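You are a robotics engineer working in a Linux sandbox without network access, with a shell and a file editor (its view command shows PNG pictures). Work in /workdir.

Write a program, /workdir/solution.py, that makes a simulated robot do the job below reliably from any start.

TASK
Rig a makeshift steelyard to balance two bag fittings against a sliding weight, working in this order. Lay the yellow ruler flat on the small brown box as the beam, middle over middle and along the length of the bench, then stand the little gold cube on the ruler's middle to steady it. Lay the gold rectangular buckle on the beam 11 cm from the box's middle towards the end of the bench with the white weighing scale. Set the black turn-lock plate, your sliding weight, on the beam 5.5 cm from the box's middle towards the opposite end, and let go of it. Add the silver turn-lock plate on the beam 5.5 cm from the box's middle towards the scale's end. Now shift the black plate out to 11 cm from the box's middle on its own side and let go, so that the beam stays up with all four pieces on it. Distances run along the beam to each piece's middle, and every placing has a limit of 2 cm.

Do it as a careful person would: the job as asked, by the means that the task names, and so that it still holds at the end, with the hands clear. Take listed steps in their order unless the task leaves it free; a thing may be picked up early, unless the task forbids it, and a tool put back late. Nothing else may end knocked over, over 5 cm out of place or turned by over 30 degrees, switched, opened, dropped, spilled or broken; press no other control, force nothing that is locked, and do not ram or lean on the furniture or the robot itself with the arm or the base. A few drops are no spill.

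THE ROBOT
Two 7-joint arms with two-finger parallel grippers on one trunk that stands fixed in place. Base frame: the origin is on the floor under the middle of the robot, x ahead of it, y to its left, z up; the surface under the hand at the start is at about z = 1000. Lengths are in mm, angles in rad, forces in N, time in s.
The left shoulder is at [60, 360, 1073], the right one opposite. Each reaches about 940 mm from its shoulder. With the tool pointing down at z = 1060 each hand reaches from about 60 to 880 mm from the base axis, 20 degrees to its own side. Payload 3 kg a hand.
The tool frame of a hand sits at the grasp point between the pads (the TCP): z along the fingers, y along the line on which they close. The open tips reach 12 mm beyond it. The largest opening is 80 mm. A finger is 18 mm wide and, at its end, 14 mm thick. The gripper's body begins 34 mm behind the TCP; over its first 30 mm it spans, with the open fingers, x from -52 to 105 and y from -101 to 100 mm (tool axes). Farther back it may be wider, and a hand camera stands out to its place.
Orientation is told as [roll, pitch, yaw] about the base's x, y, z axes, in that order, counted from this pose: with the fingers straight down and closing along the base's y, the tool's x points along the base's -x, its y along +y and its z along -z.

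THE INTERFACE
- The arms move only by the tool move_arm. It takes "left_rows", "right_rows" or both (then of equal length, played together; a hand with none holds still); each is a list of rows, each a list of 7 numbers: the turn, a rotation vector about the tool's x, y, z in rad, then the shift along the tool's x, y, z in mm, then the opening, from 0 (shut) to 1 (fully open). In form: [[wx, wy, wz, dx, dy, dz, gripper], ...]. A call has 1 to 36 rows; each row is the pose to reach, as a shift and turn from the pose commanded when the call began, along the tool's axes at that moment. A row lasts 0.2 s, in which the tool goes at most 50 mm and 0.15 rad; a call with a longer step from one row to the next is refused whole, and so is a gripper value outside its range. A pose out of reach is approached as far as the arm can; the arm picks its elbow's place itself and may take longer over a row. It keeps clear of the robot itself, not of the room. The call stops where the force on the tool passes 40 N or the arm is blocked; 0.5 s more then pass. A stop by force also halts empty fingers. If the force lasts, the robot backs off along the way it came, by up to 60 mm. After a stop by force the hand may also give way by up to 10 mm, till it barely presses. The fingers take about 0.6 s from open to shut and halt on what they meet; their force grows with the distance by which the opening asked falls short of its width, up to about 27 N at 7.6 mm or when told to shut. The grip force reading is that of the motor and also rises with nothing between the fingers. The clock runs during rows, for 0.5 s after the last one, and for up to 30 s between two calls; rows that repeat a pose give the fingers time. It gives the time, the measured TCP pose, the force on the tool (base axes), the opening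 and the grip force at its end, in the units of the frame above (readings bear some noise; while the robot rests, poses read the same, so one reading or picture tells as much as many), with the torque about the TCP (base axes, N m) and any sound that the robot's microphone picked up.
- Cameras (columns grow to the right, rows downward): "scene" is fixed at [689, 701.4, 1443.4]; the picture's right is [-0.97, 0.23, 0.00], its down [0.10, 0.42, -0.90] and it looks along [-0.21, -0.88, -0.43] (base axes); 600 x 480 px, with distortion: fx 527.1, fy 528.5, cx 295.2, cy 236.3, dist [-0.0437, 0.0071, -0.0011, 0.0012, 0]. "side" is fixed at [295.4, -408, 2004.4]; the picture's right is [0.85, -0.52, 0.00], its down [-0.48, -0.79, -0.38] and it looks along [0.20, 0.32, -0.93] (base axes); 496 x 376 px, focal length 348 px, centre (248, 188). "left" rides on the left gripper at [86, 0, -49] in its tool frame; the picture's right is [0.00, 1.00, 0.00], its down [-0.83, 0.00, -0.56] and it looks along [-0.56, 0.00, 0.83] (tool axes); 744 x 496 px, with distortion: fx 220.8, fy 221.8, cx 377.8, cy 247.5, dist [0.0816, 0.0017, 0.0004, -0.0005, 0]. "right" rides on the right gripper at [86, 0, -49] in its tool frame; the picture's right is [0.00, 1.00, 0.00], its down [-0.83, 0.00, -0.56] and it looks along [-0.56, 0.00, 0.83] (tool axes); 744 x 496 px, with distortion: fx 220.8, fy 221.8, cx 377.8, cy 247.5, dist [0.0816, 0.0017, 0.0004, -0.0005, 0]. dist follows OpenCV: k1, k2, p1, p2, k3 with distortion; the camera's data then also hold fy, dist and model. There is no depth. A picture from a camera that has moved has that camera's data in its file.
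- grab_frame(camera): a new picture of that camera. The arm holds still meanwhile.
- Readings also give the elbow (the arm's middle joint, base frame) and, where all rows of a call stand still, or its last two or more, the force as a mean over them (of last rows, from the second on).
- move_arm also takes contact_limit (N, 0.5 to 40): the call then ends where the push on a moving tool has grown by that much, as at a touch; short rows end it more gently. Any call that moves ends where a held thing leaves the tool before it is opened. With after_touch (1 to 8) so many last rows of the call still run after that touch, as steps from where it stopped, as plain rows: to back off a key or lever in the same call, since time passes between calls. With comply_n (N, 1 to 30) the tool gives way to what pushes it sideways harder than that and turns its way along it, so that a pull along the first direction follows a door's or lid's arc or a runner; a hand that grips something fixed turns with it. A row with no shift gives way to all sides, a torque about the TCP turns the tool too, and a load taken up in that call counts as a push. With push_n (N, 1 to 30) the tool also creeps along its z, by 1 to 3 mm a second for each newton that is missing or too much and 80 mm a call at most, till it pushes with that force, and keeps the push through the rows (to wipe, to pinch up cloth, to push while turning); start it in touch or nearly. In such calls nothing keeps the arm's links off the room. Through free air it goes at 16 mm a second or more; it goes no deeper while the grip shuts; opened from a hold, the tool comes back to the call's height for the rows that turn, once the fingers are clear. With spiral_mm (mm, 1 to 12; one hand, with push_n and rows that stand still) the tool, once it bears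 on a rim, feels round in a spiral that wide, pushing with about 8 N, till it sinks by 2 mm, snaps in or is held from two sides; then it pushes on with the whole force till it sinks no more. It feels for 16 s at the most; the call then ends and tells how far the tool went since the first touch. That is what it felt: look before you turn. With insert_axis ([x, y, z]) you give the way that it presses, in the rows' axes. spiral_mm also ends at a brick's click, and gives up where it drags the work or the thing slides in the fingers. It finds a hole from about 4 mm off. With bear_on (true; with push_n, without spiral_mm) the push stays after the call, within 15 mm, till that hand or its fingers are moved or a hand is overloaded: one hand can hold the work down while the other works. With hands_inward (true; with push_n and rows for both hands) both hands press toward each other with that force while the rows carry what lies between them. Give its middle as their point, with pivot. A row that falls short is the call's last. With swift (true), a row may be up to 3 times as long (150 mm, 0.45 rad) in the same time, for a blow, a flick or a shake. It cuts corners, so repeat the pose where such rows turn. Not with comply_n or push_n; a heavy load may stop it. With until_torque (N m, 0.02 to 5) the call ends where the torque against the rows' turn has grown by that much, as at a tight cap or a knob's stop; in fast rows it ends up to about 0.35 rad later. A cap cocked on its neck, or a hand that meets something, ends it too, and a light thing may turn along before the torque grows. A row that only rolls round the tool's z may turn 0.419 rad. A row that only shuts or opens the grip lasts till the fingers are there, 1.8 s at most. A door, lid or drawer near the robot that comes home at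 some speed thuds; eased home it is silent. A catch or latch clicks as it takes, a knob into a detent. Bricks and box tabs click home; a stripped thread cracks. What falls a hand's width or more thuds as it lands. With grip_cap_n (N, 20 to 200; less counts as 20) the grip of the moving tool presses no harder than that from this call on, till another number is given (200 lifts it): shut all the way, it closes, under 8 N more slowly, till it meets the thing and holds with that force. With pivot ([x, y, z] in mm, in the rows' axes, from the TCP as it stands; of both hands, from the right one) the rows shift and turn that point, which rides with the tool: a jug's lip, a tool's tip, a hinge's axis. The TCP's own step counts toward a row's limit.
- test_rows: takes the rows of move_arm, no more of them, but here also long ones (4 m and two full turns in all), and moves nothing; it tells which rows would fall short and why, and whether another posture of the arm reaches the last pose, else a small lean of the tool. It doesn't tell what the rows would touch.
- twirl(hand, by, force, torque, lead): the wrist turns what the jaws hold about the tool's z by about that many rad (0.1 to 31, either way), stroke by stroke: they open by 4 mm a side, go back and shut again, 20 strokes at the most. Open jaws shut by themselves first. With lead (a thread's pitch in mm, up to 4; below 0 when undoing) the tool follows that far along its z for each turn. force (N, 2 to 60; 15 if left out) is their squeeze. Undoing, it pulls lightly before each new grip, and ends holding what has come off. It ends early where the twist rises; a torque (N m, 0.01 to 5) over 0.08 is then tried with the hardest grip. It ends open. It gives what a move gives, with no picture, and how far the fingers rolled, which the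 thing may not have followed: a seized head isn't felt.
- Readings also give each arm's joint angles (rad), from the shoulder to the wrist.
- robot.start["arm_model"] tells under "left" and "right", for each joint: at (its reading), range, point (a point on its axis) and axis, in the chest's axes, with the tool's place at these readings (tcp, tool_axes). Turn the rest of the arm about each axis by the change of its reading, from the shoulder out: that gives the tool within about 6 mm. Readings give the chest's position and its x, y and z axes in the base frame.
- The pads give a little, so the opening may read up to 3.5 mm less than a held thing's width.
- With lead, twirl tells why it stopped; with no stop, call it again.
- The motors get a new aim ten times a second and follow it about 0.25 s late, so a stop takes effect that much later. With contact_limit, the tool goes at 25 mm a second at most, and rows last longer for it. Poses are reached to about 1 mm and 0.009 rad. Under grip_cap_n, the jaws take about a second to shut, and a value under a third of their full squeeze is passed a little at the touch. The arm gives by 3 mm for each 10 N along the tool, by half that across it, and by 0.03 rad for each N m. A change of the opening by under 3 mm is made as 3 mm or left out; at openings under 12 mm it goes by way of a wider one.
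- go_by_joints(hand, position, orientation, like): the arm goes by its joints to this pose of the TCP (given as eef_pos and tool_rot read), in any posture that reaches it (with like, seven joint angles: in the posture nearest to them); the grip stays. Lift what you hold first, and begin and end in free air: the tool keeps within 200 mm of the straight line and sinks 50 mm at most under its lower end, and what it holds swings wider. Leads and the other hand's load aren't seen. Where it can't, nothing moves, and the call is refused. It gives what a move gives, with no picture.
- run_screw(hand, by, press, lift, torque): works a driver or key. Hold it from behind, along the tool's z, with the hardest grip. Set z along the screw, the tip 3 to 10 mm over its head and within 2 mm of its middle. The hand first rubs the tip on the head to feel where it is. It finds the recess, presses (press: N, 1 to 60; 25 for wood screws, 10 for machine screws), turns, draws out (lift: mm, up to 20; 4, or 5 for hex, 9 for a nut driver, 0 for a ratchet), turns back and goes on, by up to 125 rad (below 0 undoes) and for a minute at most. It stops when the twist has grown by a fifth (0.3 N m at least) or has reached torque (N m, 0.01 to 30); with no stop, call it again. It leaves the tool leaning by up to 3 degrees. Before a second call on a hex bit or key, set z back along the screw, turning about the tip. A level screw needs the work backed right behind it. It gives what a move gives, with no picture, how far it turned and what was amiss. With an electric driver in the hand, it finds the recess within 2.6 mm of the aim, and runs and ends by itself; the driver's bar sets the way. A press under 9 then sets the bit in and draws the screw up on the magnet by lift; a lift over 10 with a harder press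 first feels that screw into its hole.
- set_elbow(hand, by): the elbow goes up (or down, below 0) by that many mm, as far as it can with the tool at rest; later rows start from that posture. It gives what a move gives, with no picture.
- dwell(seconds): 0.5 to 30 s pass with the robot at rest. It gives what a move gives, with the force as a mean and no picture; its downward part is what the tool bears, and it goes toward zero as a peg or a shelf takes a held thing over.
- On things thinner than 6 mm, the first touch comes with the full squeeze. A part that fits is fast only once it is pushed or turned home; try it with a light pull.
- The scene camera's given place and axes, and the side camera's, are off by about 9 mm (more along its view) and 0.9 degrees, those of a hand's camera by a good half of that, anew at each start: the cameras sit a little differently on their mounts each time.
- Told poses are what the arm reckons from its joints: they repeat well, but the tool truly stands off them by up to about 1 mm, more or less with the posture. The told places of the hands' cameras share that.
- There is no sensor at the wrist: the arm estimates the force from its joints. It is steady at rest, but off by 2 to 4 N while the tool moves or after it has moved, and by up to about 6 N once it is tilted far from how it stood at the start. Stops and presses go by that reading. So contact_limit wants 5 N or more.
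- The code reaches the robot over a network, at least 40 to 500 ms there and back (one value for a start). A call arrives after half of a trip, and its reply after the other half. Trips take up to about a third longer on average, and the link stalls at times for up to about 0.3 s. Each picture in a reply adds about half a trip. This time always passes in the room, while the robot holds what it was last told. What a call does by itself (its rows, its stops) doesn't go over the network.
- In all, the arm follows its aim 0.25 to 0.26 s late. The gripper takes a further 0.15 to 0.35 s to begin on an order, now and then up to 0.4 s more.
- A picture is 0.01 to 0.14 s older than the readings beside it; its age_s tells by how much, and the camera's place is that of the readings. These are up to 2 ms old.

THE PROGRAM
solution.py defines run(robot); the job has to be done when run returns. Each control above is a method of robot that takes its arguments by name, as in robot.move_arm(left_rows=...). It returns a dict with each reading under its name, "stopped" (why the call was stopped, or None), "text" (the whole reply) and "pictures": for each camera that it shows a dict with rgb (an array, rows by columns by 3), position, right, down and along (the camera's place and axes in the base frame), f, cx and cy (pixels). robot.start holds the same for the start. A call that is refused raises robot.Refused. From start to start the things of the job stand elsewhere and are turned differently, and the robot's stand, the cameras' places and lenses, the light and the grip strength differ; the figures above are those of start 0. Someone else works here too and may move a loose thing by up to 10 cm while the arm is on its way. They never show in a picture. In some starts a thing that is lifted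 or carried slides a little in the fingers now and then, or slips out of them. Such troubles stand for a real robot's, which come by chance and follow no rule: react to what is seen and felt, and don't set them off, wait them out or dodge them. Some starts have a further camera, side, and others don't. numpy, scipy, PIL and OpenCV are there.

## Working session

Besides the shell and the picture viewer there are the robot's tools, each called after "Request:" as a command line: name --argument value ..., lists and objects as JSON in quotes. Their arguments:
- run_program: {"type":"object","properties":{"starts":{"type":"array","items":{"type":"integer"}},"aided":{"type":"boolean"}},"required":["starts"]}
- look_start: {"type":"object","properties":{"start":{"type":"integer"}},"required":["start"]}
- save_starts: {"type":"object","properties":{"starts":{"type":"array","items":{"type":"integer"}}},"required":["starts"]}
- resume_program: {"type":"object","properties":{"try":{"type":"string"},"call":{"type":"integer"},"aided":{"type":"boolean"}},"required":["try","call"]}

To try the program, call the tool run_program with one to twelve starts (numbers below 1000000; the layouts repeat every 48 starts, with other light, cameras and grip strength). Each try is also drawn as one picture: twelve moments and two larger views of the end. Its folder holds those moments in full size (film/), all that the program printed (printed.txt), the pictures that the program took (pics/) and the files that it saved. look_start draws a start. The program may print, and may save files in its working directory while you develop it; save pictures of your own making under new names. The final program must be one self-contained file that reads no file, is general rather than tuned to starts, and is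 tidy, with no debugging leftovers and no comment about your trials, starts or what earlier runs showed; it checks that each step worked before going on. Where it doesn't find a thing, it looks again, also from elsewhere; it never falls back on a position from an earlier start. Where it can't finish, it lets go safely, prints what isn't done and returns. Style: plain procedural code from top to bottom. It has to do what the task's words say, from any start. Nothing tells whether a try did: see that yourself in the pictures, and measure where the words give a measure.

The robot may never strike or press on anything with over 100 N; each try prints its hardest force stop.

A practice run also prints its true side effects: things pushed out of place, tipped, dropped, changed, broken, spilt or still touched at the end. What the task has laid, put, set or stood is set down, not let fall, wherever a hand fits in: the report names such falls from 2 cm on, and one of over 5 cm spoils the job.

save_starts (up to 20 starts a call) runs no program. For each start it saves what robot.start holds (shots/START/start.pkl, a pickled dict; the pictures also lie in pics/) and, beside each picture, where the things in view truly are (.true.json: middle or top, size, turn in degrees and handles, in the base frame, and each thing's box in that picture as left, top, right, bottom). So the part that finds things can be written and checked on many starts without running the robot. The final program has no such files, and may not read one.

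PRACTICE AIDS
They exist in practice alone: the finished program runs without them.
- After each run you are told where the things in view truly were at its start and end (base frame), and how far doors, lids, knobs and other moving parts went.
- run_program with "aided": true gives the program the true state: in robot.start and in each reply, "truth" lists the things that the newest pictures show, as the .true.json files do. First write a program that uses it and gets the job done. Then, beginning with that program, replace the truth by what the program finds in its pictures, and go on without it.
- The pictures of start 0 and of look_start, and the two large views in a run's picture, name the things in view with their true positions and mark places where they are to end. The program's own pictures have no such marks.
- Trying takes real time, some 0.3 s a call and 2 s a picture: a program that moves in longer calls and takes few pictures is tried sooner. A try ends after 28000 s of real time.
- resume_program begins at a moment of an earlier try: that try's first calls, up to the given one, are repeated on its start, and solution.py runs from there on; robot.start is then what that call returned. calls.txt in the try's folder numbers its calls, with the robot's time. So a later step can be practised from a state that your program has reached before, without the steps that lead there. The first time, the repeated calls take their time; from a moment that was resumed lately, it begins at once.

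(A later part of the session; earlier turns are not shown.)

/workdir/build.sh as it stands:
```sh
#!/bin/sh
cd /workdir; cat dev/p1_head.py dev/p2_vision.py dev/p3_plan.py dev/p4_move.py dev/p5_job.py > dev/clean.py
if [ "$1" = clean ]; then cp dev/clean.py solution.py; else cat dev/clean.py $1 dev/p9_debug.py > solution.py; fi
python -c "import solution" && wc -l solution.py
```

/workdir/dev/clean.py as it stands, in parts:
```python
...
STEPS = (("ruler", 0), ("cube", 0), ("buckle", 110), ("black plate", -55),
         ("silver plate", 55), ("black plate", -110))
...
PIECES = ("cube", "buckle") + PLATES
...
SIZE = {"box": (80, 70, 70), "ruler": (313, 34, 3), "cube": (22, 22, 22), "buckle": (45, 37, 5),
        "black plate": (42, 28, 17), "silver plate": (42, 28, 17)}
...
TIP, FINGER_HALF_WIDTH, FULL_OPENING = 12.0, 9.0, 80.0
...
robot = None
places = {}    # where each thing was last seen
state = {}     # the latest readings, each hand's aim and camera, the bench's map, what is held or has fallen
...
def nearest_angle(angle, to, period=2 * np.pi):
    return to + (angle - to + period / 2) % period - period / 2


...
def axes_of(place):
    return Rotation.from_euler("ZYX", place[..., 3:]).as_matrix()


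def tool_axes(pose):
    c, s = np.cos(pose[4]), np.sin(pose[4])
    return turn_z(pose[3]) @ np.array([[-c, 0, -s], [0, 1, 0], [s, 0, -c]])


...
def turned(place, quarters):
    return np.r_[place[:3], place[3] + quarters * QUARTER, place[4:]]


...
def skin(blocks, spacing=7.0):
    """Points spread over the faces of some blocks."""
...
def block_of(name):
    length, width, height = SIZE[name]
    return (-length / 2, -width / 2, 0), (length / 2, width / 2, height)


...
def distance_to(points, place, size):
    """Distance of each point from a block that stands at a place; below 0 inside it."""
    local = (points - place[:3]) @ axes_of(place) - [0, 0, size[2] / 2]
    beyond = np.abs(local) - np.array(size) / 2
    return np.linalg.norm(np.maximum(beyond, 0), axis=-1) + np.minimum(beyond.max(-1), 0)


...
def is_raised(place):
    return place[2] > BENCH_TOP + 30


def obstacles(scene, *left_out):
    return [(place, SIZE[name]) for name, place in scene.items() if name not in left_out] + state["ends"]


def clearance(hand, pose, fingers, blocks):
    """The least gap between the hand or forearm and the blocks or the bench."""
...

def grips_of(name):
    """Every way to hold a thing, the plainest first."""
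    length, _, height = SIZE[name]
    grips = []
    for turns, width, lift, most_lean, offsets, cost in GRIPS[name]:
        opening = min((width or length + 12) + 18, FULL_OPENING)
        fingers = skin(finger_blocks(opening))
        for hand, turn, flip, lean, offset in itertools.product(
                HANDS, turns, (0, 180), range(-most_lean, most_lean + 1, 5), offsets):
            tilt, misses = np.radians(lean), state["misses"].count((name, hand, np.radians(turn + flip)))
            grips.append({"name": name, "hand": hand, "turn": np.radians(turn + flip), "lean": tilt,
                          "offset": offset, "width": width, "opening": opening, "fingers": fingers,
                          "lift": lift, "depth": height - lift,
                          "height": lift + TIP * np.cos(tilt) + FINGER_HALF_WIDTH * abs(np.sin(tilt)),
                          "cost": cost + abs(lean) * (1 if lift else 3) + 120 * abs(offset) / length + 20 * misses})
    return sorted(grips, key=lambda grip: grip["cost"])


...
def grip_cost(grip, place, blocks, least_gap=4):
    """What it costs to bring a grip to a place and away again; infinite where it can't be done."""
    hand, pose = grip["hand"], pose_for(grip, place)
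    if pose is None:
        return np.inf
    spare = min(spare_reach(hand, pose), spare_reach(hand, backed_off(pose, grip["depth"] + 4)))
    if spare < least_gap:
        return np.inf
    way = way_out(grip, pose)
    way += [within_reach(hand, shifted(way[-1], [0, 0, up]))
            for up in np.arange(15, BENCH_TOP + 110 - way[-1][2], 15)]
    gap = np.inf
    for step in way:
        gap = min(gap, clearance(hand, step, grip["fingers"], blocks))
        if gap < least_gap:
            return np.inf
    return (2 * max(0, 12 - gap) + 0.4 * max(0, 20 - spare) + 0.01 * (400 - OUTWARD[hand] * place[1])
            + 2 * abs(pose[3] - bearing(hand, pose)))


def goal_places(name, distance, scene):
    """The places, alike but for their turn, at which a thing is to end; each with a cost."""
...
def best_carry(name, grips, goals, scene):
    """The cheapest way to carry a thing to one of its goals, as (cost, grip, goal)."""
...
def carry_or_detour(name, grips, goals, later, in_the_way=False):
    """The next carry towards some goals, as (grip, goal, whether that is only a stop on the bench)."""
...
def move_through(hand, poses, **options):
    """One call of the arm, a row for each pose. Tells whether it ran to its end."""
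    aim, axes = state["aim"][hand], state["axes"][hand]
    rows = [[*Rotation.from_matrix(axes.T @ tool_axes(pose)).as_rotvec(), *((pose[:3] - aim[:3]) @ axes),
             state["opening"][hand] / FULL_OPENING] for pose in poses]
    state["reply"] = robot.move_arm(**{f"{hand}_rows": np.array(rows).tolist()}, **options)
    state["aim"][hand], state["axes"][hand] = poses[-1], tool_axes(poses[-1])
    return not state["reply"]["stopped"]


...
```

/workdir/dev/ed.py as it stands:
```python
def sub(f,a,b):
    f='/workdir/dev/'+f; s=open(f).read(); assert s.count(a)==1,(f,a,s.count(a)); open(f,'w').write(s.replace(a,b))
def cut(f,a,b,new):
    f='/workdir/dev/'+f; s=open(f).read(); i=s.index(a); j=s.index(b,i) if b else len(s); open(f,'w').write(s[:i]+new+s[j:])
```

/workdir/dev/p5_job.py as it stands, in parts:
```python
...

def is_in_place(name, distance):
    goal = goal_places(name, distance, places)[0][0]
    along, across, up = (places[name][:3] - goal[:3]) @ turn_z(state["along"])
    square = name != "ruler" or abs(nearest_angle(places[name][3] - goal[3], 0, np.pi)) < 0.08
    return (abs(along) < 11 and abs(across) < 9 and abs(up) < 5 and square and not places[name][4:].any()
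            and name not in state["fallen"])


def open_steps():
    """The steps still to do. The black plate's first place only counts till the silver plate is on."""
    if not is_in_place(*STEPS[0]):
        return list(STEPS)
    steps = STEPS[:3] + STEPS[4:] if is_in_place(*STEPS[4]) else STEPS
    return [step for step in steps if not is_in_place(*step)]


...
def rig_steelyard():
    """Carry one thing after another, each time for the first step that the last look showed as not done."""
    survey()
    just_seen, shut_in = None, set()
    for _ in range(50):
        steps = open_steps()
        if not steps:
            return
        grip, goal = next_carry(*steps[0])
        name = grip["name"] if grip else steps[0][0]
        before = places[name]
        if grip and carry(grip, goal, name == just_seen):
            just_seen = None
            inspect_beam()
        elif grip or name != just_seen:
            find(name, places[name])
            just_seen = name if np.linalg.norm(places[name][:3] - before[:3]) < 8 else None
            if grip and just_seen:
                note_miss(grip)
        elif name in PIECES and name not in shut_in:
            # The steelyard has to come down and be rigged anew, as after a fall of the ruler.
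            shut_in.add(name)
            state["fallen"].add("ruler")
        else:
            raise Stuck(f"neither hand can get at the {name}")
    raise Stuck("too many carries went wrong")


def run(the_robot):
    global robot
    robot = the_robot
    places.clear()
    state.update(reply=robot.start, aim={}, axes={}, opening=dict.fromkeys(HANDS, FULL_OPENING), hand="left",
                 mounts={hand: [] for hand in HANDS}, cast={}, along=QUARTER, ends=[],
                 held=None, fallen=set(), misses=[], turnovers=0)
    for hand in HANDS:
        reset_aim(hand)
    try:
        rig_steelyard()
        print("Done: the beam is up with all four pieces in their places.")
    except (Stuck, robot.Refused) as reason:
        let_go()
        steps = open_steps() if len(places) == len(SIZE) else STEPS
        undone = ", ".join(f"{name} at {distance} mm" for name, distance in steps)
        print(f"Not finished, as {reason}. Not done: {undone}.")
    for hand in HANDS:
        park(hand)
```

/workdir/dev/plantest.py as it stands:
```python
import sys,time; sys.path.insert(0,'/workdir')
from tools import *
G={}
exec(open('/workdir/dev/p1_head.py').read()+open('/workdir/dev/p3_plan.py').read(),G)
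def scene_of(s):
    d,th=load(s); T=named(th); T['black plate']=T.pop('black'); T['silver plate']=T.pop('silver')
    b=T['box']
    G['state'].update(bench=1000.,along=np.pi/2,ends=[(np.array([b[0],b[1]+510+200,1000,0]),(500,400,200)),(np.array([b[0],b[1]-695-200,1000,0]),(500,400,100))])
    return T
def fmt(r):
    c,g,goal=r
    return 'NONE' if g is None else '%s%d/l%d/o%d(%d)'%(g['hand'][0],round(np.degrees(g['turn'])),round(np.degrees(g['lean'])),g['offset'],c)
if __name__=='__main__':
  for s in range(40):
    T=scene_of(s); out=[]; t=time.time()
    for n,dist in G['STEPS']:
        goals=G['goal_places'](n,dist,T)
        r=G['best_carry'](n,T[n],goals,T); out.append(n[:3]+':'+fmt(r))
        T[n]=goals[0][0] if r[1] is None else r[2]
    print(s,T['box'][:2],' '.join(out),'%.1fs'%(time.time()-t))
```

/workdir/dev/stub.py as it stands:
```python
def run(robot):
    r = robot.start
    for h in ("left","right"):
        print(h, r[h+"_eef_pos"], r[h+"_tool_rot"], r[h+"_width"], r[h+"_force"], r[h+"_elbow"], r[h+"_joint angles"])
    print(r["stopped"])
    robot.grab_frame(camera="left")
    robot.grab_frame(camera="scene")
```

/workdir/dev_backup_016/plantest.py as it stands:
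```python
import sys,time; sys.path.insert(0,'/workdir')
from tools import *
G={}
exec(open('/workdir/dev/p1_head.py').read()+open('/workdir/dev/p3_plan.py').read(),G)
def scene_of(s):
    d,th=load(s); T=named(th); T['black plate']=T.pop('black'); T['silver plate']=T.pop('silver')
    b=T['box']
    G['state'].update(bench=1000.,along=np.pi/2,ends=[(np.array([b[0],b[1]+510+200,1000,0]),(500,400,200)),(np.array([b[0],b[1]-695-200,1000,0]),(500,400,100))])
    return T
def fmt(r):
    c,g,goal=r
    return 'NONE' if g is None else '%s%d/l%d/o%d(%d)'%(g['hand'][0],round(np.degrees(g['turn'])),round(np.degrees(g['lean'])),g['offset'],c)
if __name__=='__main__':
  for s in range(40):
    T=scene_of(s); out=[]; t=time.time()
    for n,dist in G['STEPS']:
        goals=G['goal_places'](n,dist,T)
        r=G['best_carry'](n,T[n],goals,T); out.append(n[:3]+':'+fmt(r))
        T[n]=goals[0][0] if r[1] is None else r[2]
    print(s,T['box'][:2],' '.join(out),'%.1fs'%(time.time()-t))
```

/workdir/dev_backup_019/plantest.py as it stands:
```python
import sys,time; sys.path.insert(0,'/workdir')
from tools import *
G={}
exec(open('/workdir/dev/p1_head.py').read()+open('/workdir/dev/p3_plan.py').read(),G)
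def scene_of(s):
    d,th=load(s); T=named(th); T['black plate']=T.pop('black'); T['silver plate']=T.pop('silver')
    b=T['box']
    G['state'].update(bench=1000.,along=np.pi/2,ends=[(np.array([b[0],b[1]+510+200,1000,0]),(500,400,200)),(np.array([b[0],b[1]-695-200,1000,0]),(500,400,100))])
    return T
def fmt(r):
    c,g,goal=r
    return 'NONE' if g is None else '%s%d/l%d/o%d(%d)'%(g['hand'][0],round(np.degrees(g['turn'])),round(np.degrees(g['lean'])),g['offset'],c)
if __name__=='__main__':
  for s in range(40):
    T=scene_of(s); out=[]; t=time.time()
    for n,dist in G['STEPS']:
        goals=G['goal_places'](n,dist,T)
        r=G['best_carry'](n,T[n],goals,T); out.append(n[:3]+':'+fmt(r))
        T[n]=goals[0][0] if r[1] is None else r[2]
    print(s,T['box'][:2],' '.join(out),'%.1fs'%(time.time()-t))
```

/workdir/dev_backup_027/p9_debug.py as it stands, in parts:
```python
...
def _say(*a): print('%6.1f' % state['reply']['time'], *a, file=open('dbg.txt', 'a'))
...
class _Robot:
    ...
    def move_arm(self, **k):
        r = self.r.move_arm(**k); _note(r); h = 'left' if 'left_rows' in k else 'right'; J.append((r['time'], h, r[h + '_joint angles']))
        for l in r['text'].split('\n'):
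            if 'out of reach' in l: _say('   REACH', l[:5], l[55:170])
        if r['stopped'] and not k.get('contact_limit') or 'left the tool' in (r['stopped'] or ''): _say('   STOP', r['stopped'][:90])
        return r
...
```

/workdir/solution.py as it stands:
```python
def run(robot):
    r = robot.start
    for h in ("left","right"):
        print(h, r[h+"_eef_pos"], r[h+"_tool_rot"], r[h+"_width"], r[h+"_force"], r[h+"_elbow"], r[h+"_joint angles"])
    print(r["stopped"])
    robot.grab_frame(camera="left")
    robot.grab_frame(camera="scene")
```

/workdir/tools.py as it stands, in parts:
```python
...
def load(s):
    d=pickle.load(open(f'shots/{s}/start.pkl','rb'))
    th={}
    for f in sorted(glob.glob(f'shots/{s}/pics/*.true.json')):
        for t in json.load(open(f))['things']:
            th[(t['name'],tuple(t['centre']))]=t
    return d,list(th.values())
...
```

Request:
resume_program --try "031_start4460" --call 100

```text
start 4460: the program ran to its end; ended at 246 s after 2 calls; force stops 0; side effects: none; picture: runs/036_start4460/film.png
truly, at the start (base frame, mm): ruler middle [756.0, -226.0, 1001.0], turned -90.0 degrees; small brown box middle [670.0, 0.0, 1035.0], turned -90.0 degrees; letter die middle [716.0, -139.0, 1011.0], turned -52.0 degrees; buckle middle [743.0, 169.0, 1002.0], turned -97.0 degrees; turn-lock plate middle [590.0, 250.0, 1008.0], turned -90.0 degrees; turn-lock plate middle [510.0, 10.0, 1008.0], turned -90.0 degrees; counting scale tare key middle [553.0, 538.0, 1050.0], slid to -0.0 (shut 0.0, open 2.0); sample key middle [553.0, 566.0, 1050.0], slid to -0.0 (shut 0.0, open 2.0)
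truly, at the end (base frame, mm): ruler middle [663.0, -2.0, 1071.0], turned -84.0 degrees; small brown box middle [670.0, 0.0, 1035.0], turned -90.0 degrees; letter die middle [663.0, 2.0, 1084.0], turned -174.0 degrees; buckle middle [667.0, 111.0, 1075.0], turned 89.0 degrees; turn-lock plate middle [590.0, 250.0, 1008.0], turned -90.0 degrees; turn-lock plate middle [510.0, 10.0, 1008.0], turned -90.0 degrees; parcel tape roll middle [620.0, -750.0, 1072.0], turned 91.0 degrees; parcel tape roll middle [620.0, -750.0, 1024.0], turned 37.0 degrees
truly, parts that move: counting scale tare key slides from 0 (shut) to 2 (open) mm: -0 at the start, -0 to -0 on the way, -0 at the end; sample key slides from 0 (shut) to 2 (open) mm: -0 at the start, -0 to -0 on the way, -0 at the end
left [644.1, 111.7, 1120.6] [-0.002, 0.433, 3.136] 61.9 [1.5, 2.3, -1.4] [150.0, 324.2, 1385.1] [0.084, 0.049, 0.353, 2.011, -0.298, 0.709, -2.525]
right [400.8, -521.3, 1299.9] [-0.002, 0.002, 0.005] 79.8 [1.1, 2.6, -0.1] [-47.1, -427.0, 1374.0] [0.262, -0.609, -0.461, 1.984, -0.262, 1.712, -0.166]
None
```

```bash
cd /workdir && cp dev/final_031.py solution.py && python - <<'EOF'
import json,glob,cv2,numpy as np
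fs=sorted(glob.glob('runs/031_start4460/pics/*_*.png'))
fs=[f for f in fs if 60<=int(f.split('/')[-1][:3])<=112]
ims=[]
for f in fs:
    j=json.load(open(f[:-4]+'.json'))
    print(f.split('/')[-1], np.round(j.get('position')), np.round(j.get('along'),2))
    im=cv2.resize(cv2.imread(f),(496,331)); cv2.putText(im,f.split('/')[-1],(5,20),0,0.6,(0,0,255),2); ims.append(im)
while len(ims)%4: ims.append(np.zeros_like(ims[0]))
cv2.imwrite('v/m.png',np.vstack([np.hstack(ims[i:i+4]) for i in range(0,len(ims),4)]))
EOF
```

```text
060_right.png [ 557.    0. 1204.] [ 0.56  0.01 -0.83]
062_right.png [ 555. -332. 1124.] [ 0.56  0.01 -0.83]
066_right.png [ 556. -332. 1065.] [ 0.56  0.01 -0.83]
075_right.png [ 558.    0. 1204.] [ 0.56  0.   -0.83]
079_left.png [ 651.  183. 1121.] [ 0.56 -0.04 -0.83]
088_left.png [ 658.  178. 1062.] [ 0.56 -0.06 -0.83]
093_left.png [ 632.  168. 1250.] [ 0.56  0.   -0.83]
095_left.png [ 714.   61. 1249.] [ 0.14  0.54 -0.83]
098_left.png [ 671.   25. 1182.] [ 0.14  0.54 -0.83]
100_left.png [ 648.  140. 1150.] [ 0.16  0.01 -0.99]
103_left.png [ 590.  133. 1250.] [ 0.56  0.   -0.83]
105_left.png [ 672.   25. 1250.] [ 0.15  0.54 -0.83]
107_left.png [ 671.   25. 1182.] [ 0.15  0.54 -0.83]
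110_left.png [ 648.  141. 1151.] [ 0.16  0.01 -0.99]
```

View /workdir/v/m.png

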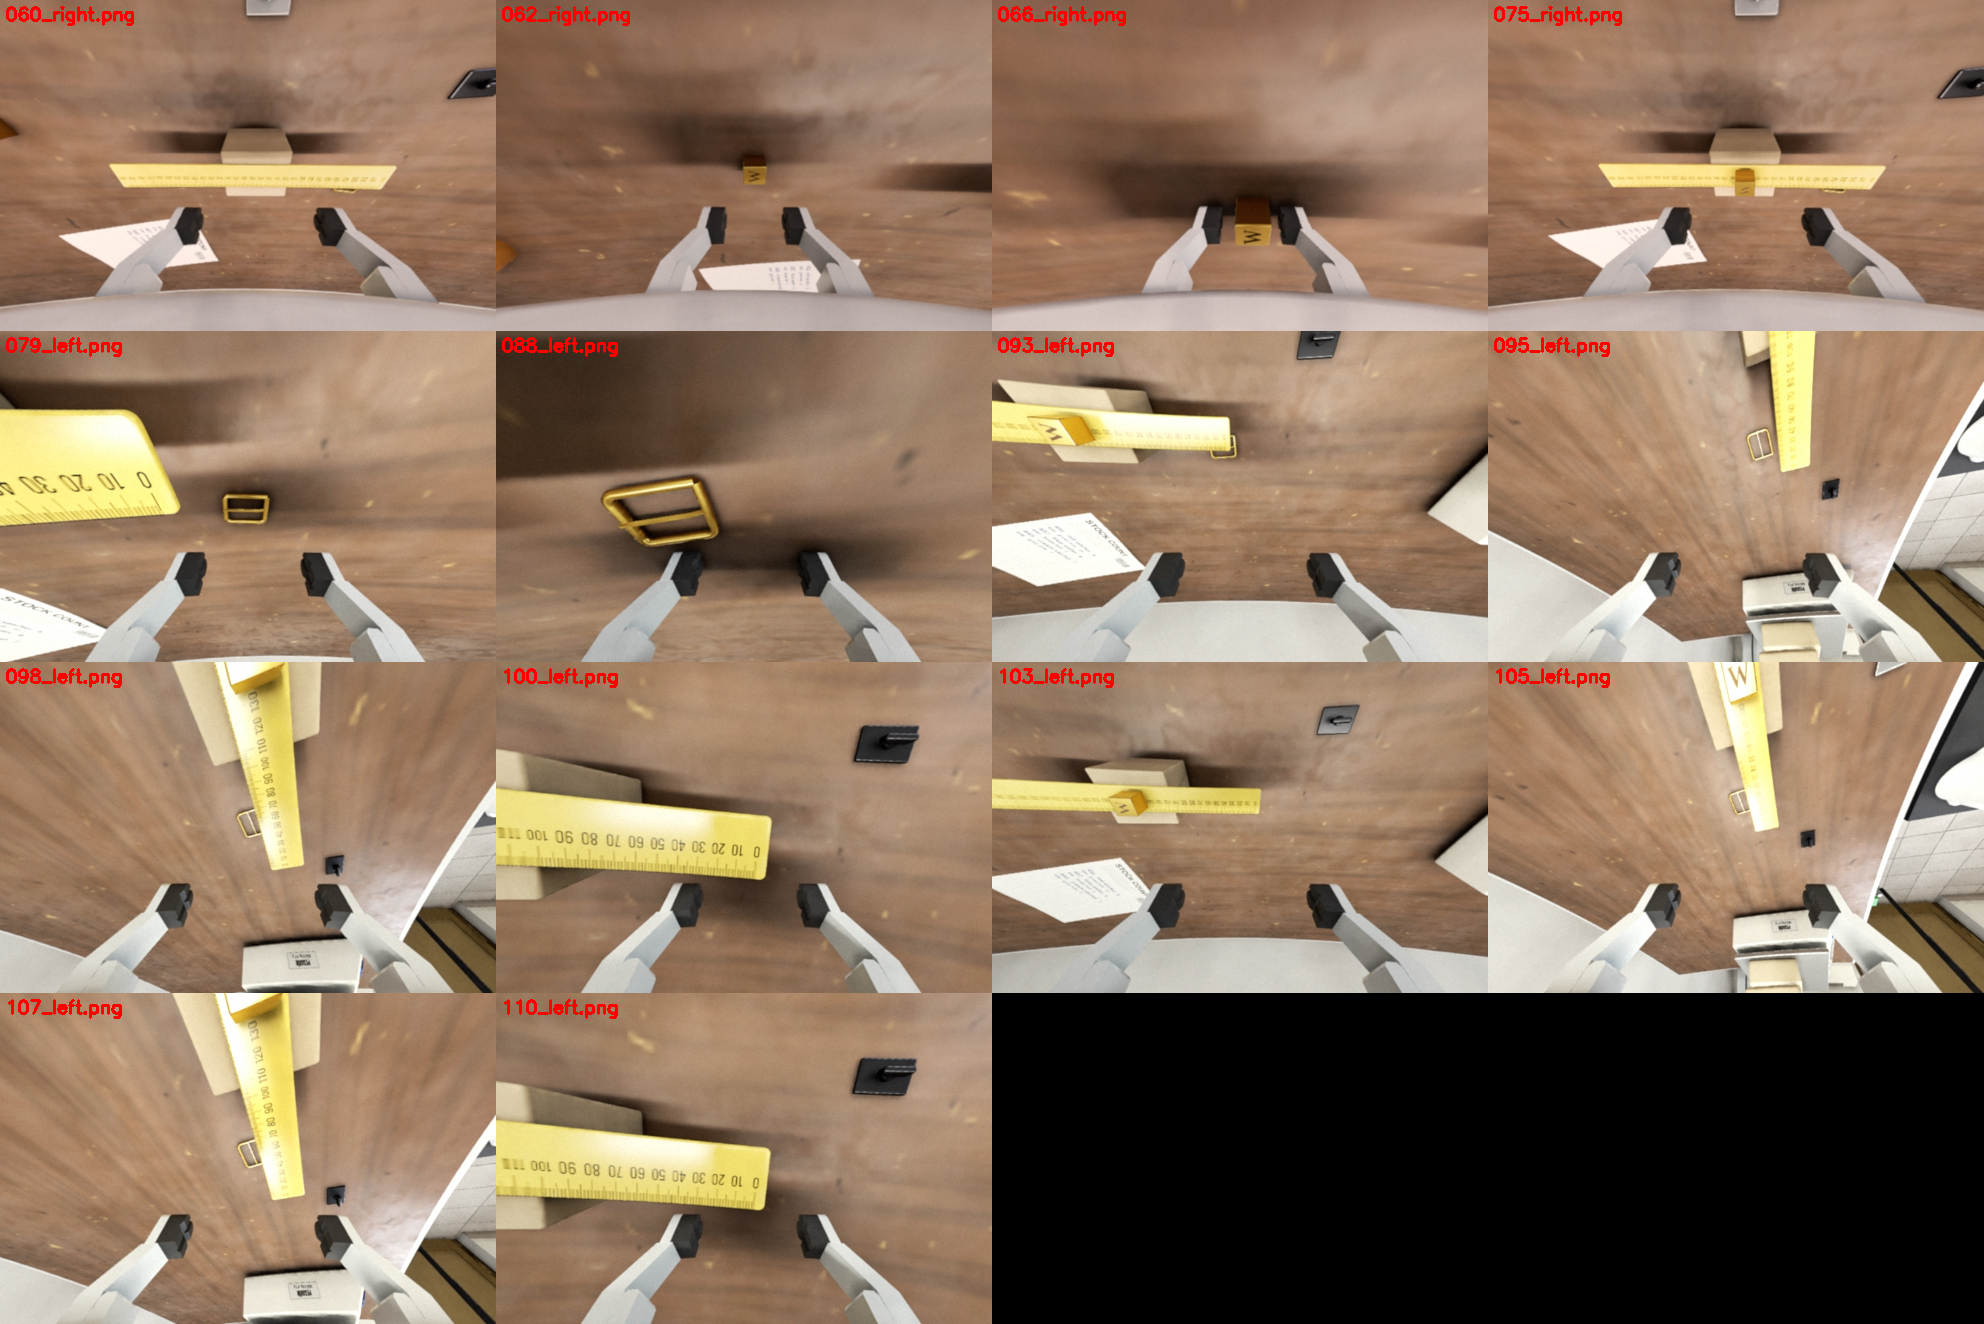

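```bash
cd /workdir && cp dev/stub.py solution.py && sed -n 470,484p runs/031_start4460/calls.txt
```

```text
470 1066.5 s grab_frame
471 1067.9 s move_arm
472 1071.5 s move_arm
473 1071.6 s grab_frame
474 1073.1 s move_arm
475 1074.1 s move_arm
476 1076.8 s move_arm
477 1079.0 s move_arm
478 1080.3 s move_arm
479 1082.1 s move_arm
480 1086.3 s move_arm
481 1087.4 s move_arm
482 1087.5 s test_rows
483 1093.6 s move_arm
```

Request:
resume_program --try "031_start4460" --call 481

```text
start 4460: the program ran to its end; ended at 1088 s after 2 calls; force stops 0; side effects: none; picture: runs/037_start4460/film.png
truly, at the start (base frame, mm): ruler middle [756.0, -226.0, 1001.0], turned -90.0 degrees; small brown box middle [670.0, 0.0, 1035.0], turned -90.0 degrees; letter die middle [716.0, -139.0, 1011.0], turned -52.0 degrees; buckle middle [743.0, 169.0, 1002.0], turned -97.0 degrees; turn-lock plate middle [590.0, 250.0, 1008.0], turned -90.0 degrees; turn-lock plate middle [510.0, 10.0, 1008.0], turned -90.0 degrees; counting scale tare key middle [553.0, 538.0, 1050.0], slid to -0.0 (shut 0.0, open 2.0); sample key middle [553.0, 566.0, 1050.0], slid to -0.0 (shut 0.0, open 2.0)
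truly, at the end (base frame, mm): ruler middle [663.0, -2.0, 1071.0], turned -86.0 degrees; small brown box middle [670.0, 0.0, 1035.0], turned -90.0 degrees; letter die middle [662.0, 2.0, 1084.0], turned -176.0 degrees; buckle middle [656.0, 109.0, 1075.0], turned 94.0 degrees; turn-lock plate middle [668.0, -53.0, 1081.0], turned -86.0 degrees; turn-lock plate middle [658.0, 56.0, 1081.0], turned -85.0 degrees; parcel tape roll middle [620.0, -750.0, 1072.0], turned 91.0 degrees; parcel tape roll middle [620.0, -750.0, 1024.0], turned 37.0 degrees
truly, parts that move: counting scale tare key slides from 0 (shut) to 2 (open) mm: -0 at the start, -0 to -0 on the way, -0 at the end; sample key slides from 0 (shut) to 2 (open) mm: -0 at the start, -0 to -0 on the way, -0 at the end; counting scale pan slides from -2 (shut) to 12 (open) mm: 0.5 at the start, 0.5 to 0.5 on the way, 0.5 at the end
left [645.7, 9.5, 1151.4] [-0.003, -0.003, -0.203] 79.8 [0.7, 1.8, -1.2] [336.9, 355.8, 1246.1] [2.854, -0.993, -1.571, 1.232, -1.018, 1.749, 0.794]
right [400.7, -519.5, 1300.7] [0.0, 0.002, 0.0] 80.1 [-0.2, 1.5, 1.0] [-48.9, -447.8, 1368.0] [0.38, -0.648, -0.524, 1.981, -0.311, 1.733, -0.101]
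None
```

```bash
cd /workdir && cp -r dev dev_backup_031 && python - <<'EOF'
exec(open('dev/ed.py').read())
# 1. lead-in rows
sub('p4_move.py','''    rows = [[*Rotation.from_matrix(axes.T @ tool_axes(pose)).as_rotvec(), *((pose[:3] - aim[:3]) @ axes),
             state["opening"][hand] / FULL_OPENING] for pose in poses]
    state["reply"] = robot.move_arm(**{f"{hand}_rows": np.array(rows).tolist()}, **options)
''','''    moves = [np.r_[Rotation.from_matrix(axes.T @ tool_axes(pose)).as_rotvec(), (pose[:3] - aim[:3]) @ axes]
             for pose in poses]
    parts = 1 + int(max(np.linalg.norm(moves[0][:3]) / 0.14, np.linalg.norm(moves[0][3:]) / 48))
    moves[:1] = np.linspace(np.zeros(6), moves[0], parts + 1)[1:]    # the first pose may be far from the aim
    rows = [move.tolist() + [state["opening"][hand] / FULL_OPENING] for move in moves]
    state["reply"] = robot.move_arm(**{f"{hand}_rows": rows}, **options)
''')
# 2. the load's headroom
sub('p3_plan.py','''def grips_of(name):''','''def headroom(name, place, shifts, blocks):
    """The least gap between a thing that rises from a place, shift by shift, and the blocks that hang over it."""
    low, high = block_of(name)
    swept = skin([(np.subtract(low, [2, 2, 0]), np.add(high, [2, 2, 15]))]) @ axes_of(place).T + place[:3]
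    return min((distance_to(swept + shifts[:, None], above, size).min() for above, size in blocks
                if above[2] > place[2] + SIZE["box"][2] / 2), default=np.inf)


def grips_of(name):''')
sub('p3_plan.py','''    gap = np.inf
    for step in way:
        gap = min(gap, clearance(hand, step, grip["fingers"], blocks))
''','''    gap = headroom(grip["name"], place, np.array(way)[:, :3] - pose[:3], blocks)
    for step in way:
        gap = min(gap, clearance(hand, step, grip["fingers"], blocks))
''')
# 3. hysteresis
cut('p5_job.py','def is_in_place(name, distance):','def open_steps','''def is_in_place(name, distance):
    """Whether a step is done. Once it has counted as done, it takes a larger miss to open it again."""
    miss = places[name] - goal_places(name, distance, places)[0][0]
    skew = nearest_angle(miss[3], 0, np.pi) if name == "ruler" else 0
    slack = 1.5 if (name, distance) in state["done"] else 1
    return (np.linalg.norm(miss[:2]) < 10 * slack and abs(skew) < 0.08 * slack and abs(miss[2]) < 5
            and not miss[4:].any() and name not in state["fallen"])


''')
sub('p5_job.py','''        steps = open_steps()
        if not steps:
            return
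''','''        steps = open_steps()
        state["done"] = set(STEPS) - set(steps)
        if not steps:
            return
''')
sub('p5_job.py','held=None, fallen=set(), misses','held=None, done=set(), fallen=set(), misses')
EOF
./build.sh; awk 'length>120' dev/clean.py
```

```text
1292 solution.py
```

Request:
run_program --starts '[4460]' --aided true

```text
start 4460: the program ran to its end; ended at 337 s after 142 calls; force stops 0; side effects: none; picture: runs/038_start4460/film.png
truly, at the start (base frame, mm): ruler middle [756.0, -226.0, 1001.0], turned -90.0 degrees; small brown box middle [670.0, 0.0, 1035.0], turned -90.0 degrees; letter die middle [716.0, -139.0, 1011.0], turned -52.0 degrees; buckle middle [743.0, 169.0, 1002.0], turned -97.0 degrees; turn-lock plate middle [590.0, 250.0, 1008.0], turned -90.0 degrees; turn-lock plate middle [510.0, 10.0, 1008.0], turned -90.0 degrees; counting scale tare key middle [553.0, 538.0, 1050.0], slid to -0.0 (shut 0.0, open 2.0); sample key middle [553.0, 566.0, 1050.0], slid to -0.0 (shut 0.0, open 2.0)
truly, at the end (base frame, mm): ruler middle [668.0, -3.0, 1071.0], turned -91.0 degrees; small brown box middle [670.0, 0.0, 1035.0], turned -90.0 degrees; letter die middle [667.0, 1.0, 1084.0], turned 179.0 degrees; buckle middle [665.0, 112.0, 1075.0], turned -91.0 degrees; turn-lock plate middle [668.0, -111.0, 1081.0], turned -91.0 degrees; turn-lock plate middle [669.0, 56.0, 1081.0], turned -91.0 degrees; eyelet box middle [735.0, 650.0, 1170.0], turned -87.0 degrees; parcel tape roll middle [620.0, -750.0, 1072.0], turned 91.0 degrees; counting scale pan middle [708.0, 670.0, 1099.0], slid to 0.5 (shut -2.0, open 12.0); zip stop box middle [735.0, 650.0, 1126.0], turned -93.0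 degrees; counting scale middle [680.0, 670.0, 1040.0], turned -90.0 degrees; parcel tape roll middle [620.0, -750.0, 1024.0], turned 37.0 degrees
truly, parts that move: counting scale tare key slides from 0 (shut) to 2 (open) mm: -0 at the start, -0 to -0 on the way, -0 at the end; sample key slides from 0 (shut) to 2 (open) mm: -0 at the start, -0 to -0 on the way, -0 at the end; counting scale pan slides from -2 (shut) to 12 (open) mm: 0.5 at the start, 0.5 to 0.5 on the way, 0.5 at the end
Done: the beam is up with all four pieces in their places.
```

```bash
cd /workdir && cut -c1-170 runs/038_start4460/dbg.txt; ls dev/*.py; cat dev/plantest2.py
```

```text
  34.9 survey 50s box (669 0 1000 y90) err -1 0 0 a1; ruler (752 -221 1000 y90) err -4 5 0 a0; cube (716 -138 1000 y35) err 0 1 0 a-2; buckle (743 167 1000 y86) err 0 -2 
  34.9 PLAN 1s ruler 0 -> buckle left turn 270 lean 0 off 0 lift 0 [ 818.7  240.  1000.     1.6]
  75.3      #8 see buckle (744 169 1000 y84) err 1 0 0 a2 fit 0.74 0.5s
  85.7   pick True w 44.1 h 0.5 buckle (744 169 1000 y84) err 1 -1 0 a1
  91.3    release buckle (819 240 1001 y90) err 2 0 0 a1 ruler tilt 0.0
  95.3   set True
  99.0      #10 see box (670 0 1000 y90) err 0 0 0 a0 fit 0.53 0.2s
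  99.0 PLAN 3s ruler 0 -> cube right turn 90 lean 0 off 0 lift 4 [ 640.5 -330.5 1000.     4.7]
 115.6    DRIFT True right [ 2.71 -0.93  1.9  -0.01  0.  ]
 116.9      #11 see cube (717 -139 1000 y38) err 1 0 0 a1 fit 0.67 0.1s
 123.3   pick True w 22.0 h 0.5 cube (717 -139 1000 y38) err 1 0 0 a0
 131.9    release cube (641 -331 1001 y270) err -1 1 0 a-1 ruler tilt 0.0
 135.9   set True
 139.8      #13 see box (669 1 1000 y90) err -1 1 0 a1 fit 0.55 0.3s
 139.8 PLAN 1s ruler 0 -> ruler right turn 0 lean 0 off 0 lift 0 [ 668.6    1.4 1070.     1.6]
 145.2      #14 see ruler (756 -229 1000 y90) err 0 -3 0 a1 fit 0.70 0.5s
 153.8      #15 see ruler NONE fit 0.00 0.6s
 156.0   pick True w 33.2 h 0.5 ruler (756 -221 1000 y90) err -1 5 0 a1
 163.7      #16 see box NONE fit 0.00 0.3s
 163.7    release ruler (669 1 1071 y90) err 1 4 0 a1 ruler tilt 0.0
 167.3   set True
 171.8      #17 see box (669 1 1000 y90) err -1 1 0 a0 fit 0.63 0.3s
 171.8      #17 see ruler (667 -1 1070 y89) err -1 2 0 a1 fit 0.66 0.5s
 171.8 PLAN 0s cube 0 -> cube right turn 90 lean 0 off 0 lift 4 [ 666.6    1.2 1073.     4.7]
 177.4      #18 see cube (642 -332 1000 y271) err 0 0 0 a2 fit 0.52 0.1s
 183.8   pick True w 21.7 h 0.5 cube (642 -332 1000 y271) err 0 0 0 a1
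 193.4    release cube (667 1 1074 y269) err 0 0 1 a1 ruler tilt 0.0
 196.5   set True
 198.1      #20 see box (669 1 1000 y90) err -1 1 0 a1 fit 0.61 0.2s
 198.1      #20 see ruler (666 -1 1070 y89) err -2 2 0 a1 fit 0.63 0.4s
 198.1      #20 see cube (666 2 1073 y269) err -1 1 0 a1 fit 0.61 0.2s
 198.1 PLAN 0s buckle 110 -> buckle left turn 270 lean 0 off 0 lift 0 [ 666.8  111.1 1073.     1.6]
 211.4      #21 see buckle (818 240 1000 y90) err 1 0 0 a1 fit 0.73 0.4s
 221.8   pick True w 44.1 h 0.5 buckle (818 240 1000 y90) err 1 -1 0 a0
 228.2    release buckle (667 111 1074 y89) err 2 -1 0 a1 ruler tilt 0.0
 231.2   set True
 233.7      #23 see box (669 0 1000 y90) err -1 0 0 a0 fit 0.52 0.2s
 233.7      #23 see ruler (667 -4 1070 y89) err -1 -1 0 a1 fit 0.56 0.4s
 233.7      #23 see cube (667 0 1073 y268) err 0 -1 0 a0 fit 0.65 0.2s
 233.7      #23 see buckle (662 111 1073 y88) err -3 -1 0 a0 fit 0.44 0.6s
 233.7 PLAN 0s black plate -55 -> black plate left turn 180 lean 0 off 0 lift 7 [ 666.8  -55.3 1073.     1.6]
 240.2      #24 see black plate (589 248 1000 y90) err -1 -2 0 a0 fit 0.62 0.4s
 246.9   pick True w 5.2 h 0.5 black plate (589 248 1000 y90) err 0 -2 0 a0
 254.9    release black plate (667 -55 1074 y89) err 1 -2 0 a0 ruler tilt 0.0
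 258.1   set True
 262.8      #26 see box (670 0 1000 y90) err 0 0 0 a0 fit 0.55 0.3s
 262.8      #26 see ruler (669 -3 1070 y89) err 1 0 0 a1 fit 0.59 0.5s
 262.8      #26 see cube (667 1 1073 y269) err 0 0 0 a0 fit 0.63 0.3s
 262.8      #26 see buckle (661 111 1073 y89) err -4 -1 0 a0 fit 0.47 0.6s
 262.8      #26 see black plate (666 -54 1073 y89) err 0 -1 0 a0 fit 0.79 0.3s
 262.8 PLAN 0s silver plate 55 -> silver plate left turn 180 lean 0 off 0 lift 7 [ 668.9   54.8 1073.     1.6]
 270.4      #27 see silver plate (510 9 1000 y89) err 0 -1 0 a0 fit 0.69 0.7s
 277.4   pick True w 5.2 h 0.5 silver plate (510 9 1000 y89) err 1 -1 0 a1
 283.6    release silver plate (669 55 1074 y89) err 0 -1 0 a1 ruler tilt 0.0
 286.7   set True
 291.5      #29 see box (670 0 1000 y90) err 0 0 0 a0 fit 0.59 0.3s
 291.5      #29 see ruler (669 -3 1070 y89) err 1 0 0 a1 fit 0.51 0.4s
 291.5      #29 see cube (667 1 1073 y268) err 0 0 0 a0 fit 0.64 0.2s
 291.5      #29 see buckle (662 111 1073 y89) err -3 -1 0 a0 fit 0.47 0.5s
 291.5      #29 see black plate (666 -54 1073 y89) err 0 -1 0 a-1 fit 0.73 0.3s
 291.5      #29 see silver plate (668 57 1073 y88) err -1 1 0 a0 fit 0.62 0.3s
 291.5 PLAN 0s black plate -110 -> black plate right turn 0 lean 0 off 0 lift 7 [ 668.6 -110.1 1073.     1.6]
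 301.2    DRIFT True left [ 1.2  1.6  0.  -0.   0. ]
 309.3      #30 see black plate (665 -53 1073 y90) err -1 0 0 a1 fit 0.61 0.8s
 316.3   pick True w 5.2 h 0.5 black plate (665 -53 1073 y90) err 1 0 0 a1
 320.1    release black plate (669 -110 1074 y89) err 1 1 0 a0 ruler tilt 0.0
 323.3   set True
 328.0      #32 see box (668 1 1000 y90) err -2 1 0 a1 fit 0.57 0.3s
 328.0      #32 see ruler (668 -1 1070 y90) err 0 2 0 a1 fit 0.61 0.5s
 328.0      #32 see cube (666 2 1073 y270) err -1 1 0 a2 fit 0.64 0.2s
 328.0      #32 see buckle (660 113 1073 y90) err -5 1 0 a1 fit 0.45 0.5s
 328.0      #32 see black plate (668 -110 1073 y90) err 0 1 0 a2 fit 0.76 0.3s
 328.0      #32 see silver plate (667 59 1073 y89) err -2 3 0 a0 fit 0.60 0.5s
 336.6 END box (668 1 1000 y90) err -2 1 0 a1; ruler (668 -1 1070 y90) err 0 2 0 a1; cube (666 2 1073 y270) err -1 1 0 a2; buckle (660 113 1073 y90) err -5 1 0 a1; black 
dev/aided_job.py
dev/bench.py
dev/clean.py
dev/col.py
dev/colours.py
dev/core.py
dev/cover.py
dev/cover2.py
dev/data.py
dev/diag.py
dev/ed.py
dev/final_027.py
dev/final_030.py
dev/final_031.py
dev/landed.py
dev/mounts.py
dev/moves.py
dev/old_p1_head.py
dev/old_p3_plan.py
dev/old_p4_move.py
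dev/p1_head.py
dev/p2_vision.py
dev/p3_plan.py
dev/p4_move.py
dev/p5_job.py
dev/p8_shut.py
dev/p8_test.py
dev/p9_debug.py
dev/pads.py
dev/pads2.py
dev/plantest.py
dev/plantest2.py
dev/shapes.py
dev/solution_debug_013.py
dev/stub.py
dev/t1.py
dev/t10.py
dev/t11.py
dev/t12.py
dev/t13.py
dev/t14.py
dev/t15.py
dev/t16.py
dev/t17.py
dev/t18.py
dev/t19.py
dev/t1f.py
dev/t1r.py
dev/t2.py
dev/t20.py
dev/t22.py
dev/t3.py
dev/t30.py
dev/t4.py
dev/t5.py
dev/t6.py
dev/t7.py
dev/t8.py
dev/t9.py
dev/v2.py
dev/vt.py
import sys; sys.path.insert(0,'/workdir/dev')
from plantest import *
def setup(s):
    T=scene_of(s); b=T['box']
    G['is_bare']=lambda P: P[:,0].min()>b[0]-200 and P[:,0].max()<b[0]+150 
    G['places'].clear(); G['places'].update(T)
    return G['places']
def sim(T):
    out=[]
    for n,dist in G['STEPS'][1:5]+G['STEPS'][:1]:
        g,goal,det=G['plan_carry'](n,dist)
        if det:
            out.append('[%s %s->%s]'%(n[:3],fmt((g['cost'],g,0)),(goal-T['box'])[:2].round())); T[n]=goal
    for n,dist in G['STEPS']:
        goals=G['goal_places'](n,dist,T)
        r=G['best_carry'](n,goals,T)
        if r[1] is None or r[1]['cost']>3 or r[0]>30: out.append(n[:3]+':'+fmt(r))
        T[n]=goals[0][0] if r[1] is None else r[2]
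    return out
if __name__=='__main__':
  for s in range(40):
    T=setup(s); t=time.time(); out=sim(T)
    print(s,T['box'][:2],' '.join(out),'%.1fs'%(time.time()-t),flush=True)
```

Request:
resume_program --try "031_start4460" --call 76 --aided true

```text
start 4460: the program ran to its end; ended at 467 s after 111 calls; force stops 0; side effects: none; picture: runs/039_start4460/film.png
truly, at the start (base frame, mm): ruler middle [756.0, -226.0, 1001.0], turned -90.0 degrees; small brown box middle [670.0, 0.0, 1035.0], turned -90.0 degrees; letter die middle [716.0, -139.0, 1011.0], turned -52.0 degrees; buckle middle [743.0, 169.0, 1002.0], turned -97.0 degrees; turn-lock plate middle [590.0, 250.0, 1008.0], turned -90.0 degrees; turn-lock plate middle [510.0, 10.0, 1008.0], turned -90.0 degrees; counting scale tare key middle [553.0, 538.0, 1050.0], slid to -0.0 (shut 0.0, open 2.0); sample key middle [553.0, 566.0, 1050.0], slid to -0.0 (shut 0.0, open 2.0)
truly, at the end (base frame, mm): ruler middle [668.0, -4.0, 1071.0], turned -90.0 degrees; small brown box middle [670.0, 0.0, 1035.0], turned -90.0 degrees; letter die middle [668.0, 0.0, 1084.0], turned 180.0 degrees; buckle middle [670.0, 110.0, 1075.0], turned 90.0 degrees; turn-lock plate middle [669.0, -110.0, 1081.0], turned -90.0 degrees; turn-lock plate middle [670.0, 57.0, 1081.0], turned -90.0 degrees; eyelet box middle [735.0, 650.0, 1170.0], turned -87.0 degrees; parcel tape roll middle [620.0, -750.0, 1072.0], turned 91.0 degrees; counting scale pan middle [708.0, 670.0, 1099.0], slid to 0.5 (shut -2.0, open 12.0); zip stop box middle [735.0, 650.0, 1126.0], turned -93.0 degrees; counting scale middle [680.0, 670.0, 1040.0], turned -90.0 degrees; parcel tape roll middle [620.0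, -750.0, 1024.0], turned 37.0 degrees
truly, parts that move: counting scale tare key slides from 0 (shut) to 2 (open) mm: -0 at the start, -0 to -0 on the way, -0 at the end; sample key slides from 0 (shut) to 2 (open) mm: -0 at the start, -0 to -0 on the way, -0 at the end; counting scale pan slides from -2 (shut) to 12 (open) mm: 0.5 at the start, 0.5 to 0.5 on the way, 0.5 at the end
The buckle was not picked up; looking for it again.
The buckle was not picked up; looking for it again.
Done: the beam is up with all four pieces in their places.
```

```bash
cd /workdir && cat dev/p8_shut.py; d=$(ls -d runs/*_start4460 | tail -1); grep -E "survey|PLAN|FIND|pick|set |END|False" $d/dbg.txt | cut -c1-330
```

```text
# test: let a piece go on the bench under the beam before the ruler is laid, and skip the move out
_next0 = next_carry
def next_carry(name, distance):
    if not state.get("planted"):
        state["planted"] = True
        piece = ("silver plate", "buckle", "cube", "black plate")[int(places["ruler"][0] + places["cube"][1]) % 4]
        rel = {"silver plate": (-8, 72), "buckle": (-3, 100), "cube": (-48, 3), "black plate": (-10, -78)}[piece]
        goals = [(np.r_[places["box"][:3] + [*rel, 0], state["along"] + k * np.pi, 0, 0], 0) for k in (0, 1)]
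        _, grip, goal = best_carry(piece, grips_of(piece), goals, places)
        _say("PLANT", piece, bool(grip))
        if grip:
            state["skip"] = piece
            return grip, goal
    if name == "ruler" and state.get("skip") and not is_raised(places["ruler"]):
        return carry_or_detour(name, grips_of(name), goal_places(name, distance, places), places)[:2]
    state["skip"] = None
    return _next0(name, distance)
 221.0 survey 58s box (670 0 1000 y90) err 0 0 0 a1; ruler (669 -4 1070 y89) err 1 0 0 a0; cube (668 -1 1073 y91) err 0 -1 0 a1; buckle (703 132 1000 y93) err 1 -1 0 a-1; black plate (588 252 1000 y90) err -2 2 0 a0; silver plate (504 12 1000 y90) err -6 2 0 a1 along 90.2 [536, -660] 1 [array([0.38, 0.51, 0.52, 0.49]), array([0.
 221.0 PLAN 4s buckle 110 -> buckle left turn 292 lean 25 off 0 lift 0 [ 818.9  240.5 1000.     4.7]
 261.6   pick False w 74.9  buckle (703 132 1000 y93) err 1 -1 0 a-1
 261.6   FIND buckle [ 703.  132. 1000.] true [ 702  133 1000    0]
 275.3 PLAN 4s buckle 110 -> buckle left turn 292 lean 25 off 0 lift 0 [ 818.9  240.5 1000.     4.7]
 296.3   pick True w 43.8 h 0.5 buckle (703 133 1000 y94) err 2 0 0 a-22 BIG
 314.9   set True
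 323.0 PLAN 0s buckle 110 -> buckle left turn 90 lean 0 off 0 lift 0 [ 669.   109.7 1073.     4.7]
 328.5    check False buckle moved
 328.5   pick False w 61.9  buckle (821 241 1000 y292) err 2 -1 0 a1
 328.5   FIND buckle [ 821.  241. 1000.] true [ 819  242 1000    0]
 333.9 PLAN 0s buckle 110 -> buckle left turn 0 lean 0 off 0 lift 0 [ 669.   109.7 1073.     4.7]
 348.3   pick True w 36.0 h 0.5 buckle (819 241 1000 y292) err 0 -1 0 a0
 358.1   set True
 362.7 PLAN 0s black plate -55 -> black plate left turn 180 lean 0 off 0 lift 7 [ 667.6  -55.1 1073.     1.6]
 376.2   pick True w 5.2 h 0.5 black plate (589 248 1000 y90) err 0 -2 0 a-1
 387.3   set True
 391.9 PLAN 0s silver plate 55 -> silver plate left turn 180 lean 0 off 0 lift 7 [ 669.1   55.  1073.     1.6]
 406.2   pick True w 5.2 h 0.5 silver plate (509 9 1000 y90) err -1 -1 0 a0
 415.4   set True
 420.4 PLAN 0s black plate -110 -> black plate right turn 0 lean 0 off 0 lift 7 [ 669.3 -110.  1073.     1.6]
 446.1   pick True w 5.2 h 0.5 black plate (668 -53 1073 y91) err 0 0 0 a0
 453.2   set True
 466.8 END box (669 1 1000 y90) err -1 1 0 a1; ruler (669 -1 1070 y90) err 1 3 0 a0; cube (667 1 1073 y89) err -1 1 0 a0; buckle (669 111 1073 y272) err -1 1 0 a2; black plate (670 -109 1073 y91) err 1 1 0 a2; silver plate (669 60 1073 y89) err -1 3 0 a0
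```

```bash
cd /workdir && cat > dev/p8_near.py <<'EOF'

# test: put pieces at random spots near the beam before the ruler is laid, and skip the move out
_next0 = next_carry
def next_carry(name, distance):
    if "plant" not in state:
        state["rng"] = rng = np.random.RandomState(int(abs(places["ruler"][0] * 977 + places["cube"][1] * 131)) % 99991)
        state["plant"] = [PIECES[i] for i in rng.permutation(4)[:3]]; state["skip"] = True
    rng = state["rng"]
    while state["plant"]:
        piece = state["plant"].pop()
        for _ in range(12):
            rel = [rng.choice([-1, 1]) * rng.uniform(20, 70), rng.choice([-1, 1]) * rng.uniform(30, 190), 0]
            spot = np.r_[places["box"][:3] + rel, rng.uniform(0, np.pi), 0, 0]
            pts = skin([block_of(piece)]) @ axes_of(spot).T + spot[:3]
            if min(distance_to(pts, p, s).min() for p, s in obstacles(places, piece)) < 6: continue
            _, grip, goal = best_carry(piece, grips_of(piece), [(turned(spot, k), 0) for k in (0, 2)], places)
            if grip:
                _say("PLANT", piece, np.round(rel))
                return grip, goal
    if name == "ruler" and state.get("skip") and not is_raised(places["ruler"]):
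        return carry_or_detour(name, grips_of(name), goal_places(name, distance, places), places)[:2]
    state["skip"] = None
    return _next0(name, distance)
EOF
./build.sh dev/p8_near.py
```

```text
1315 solution.py
```

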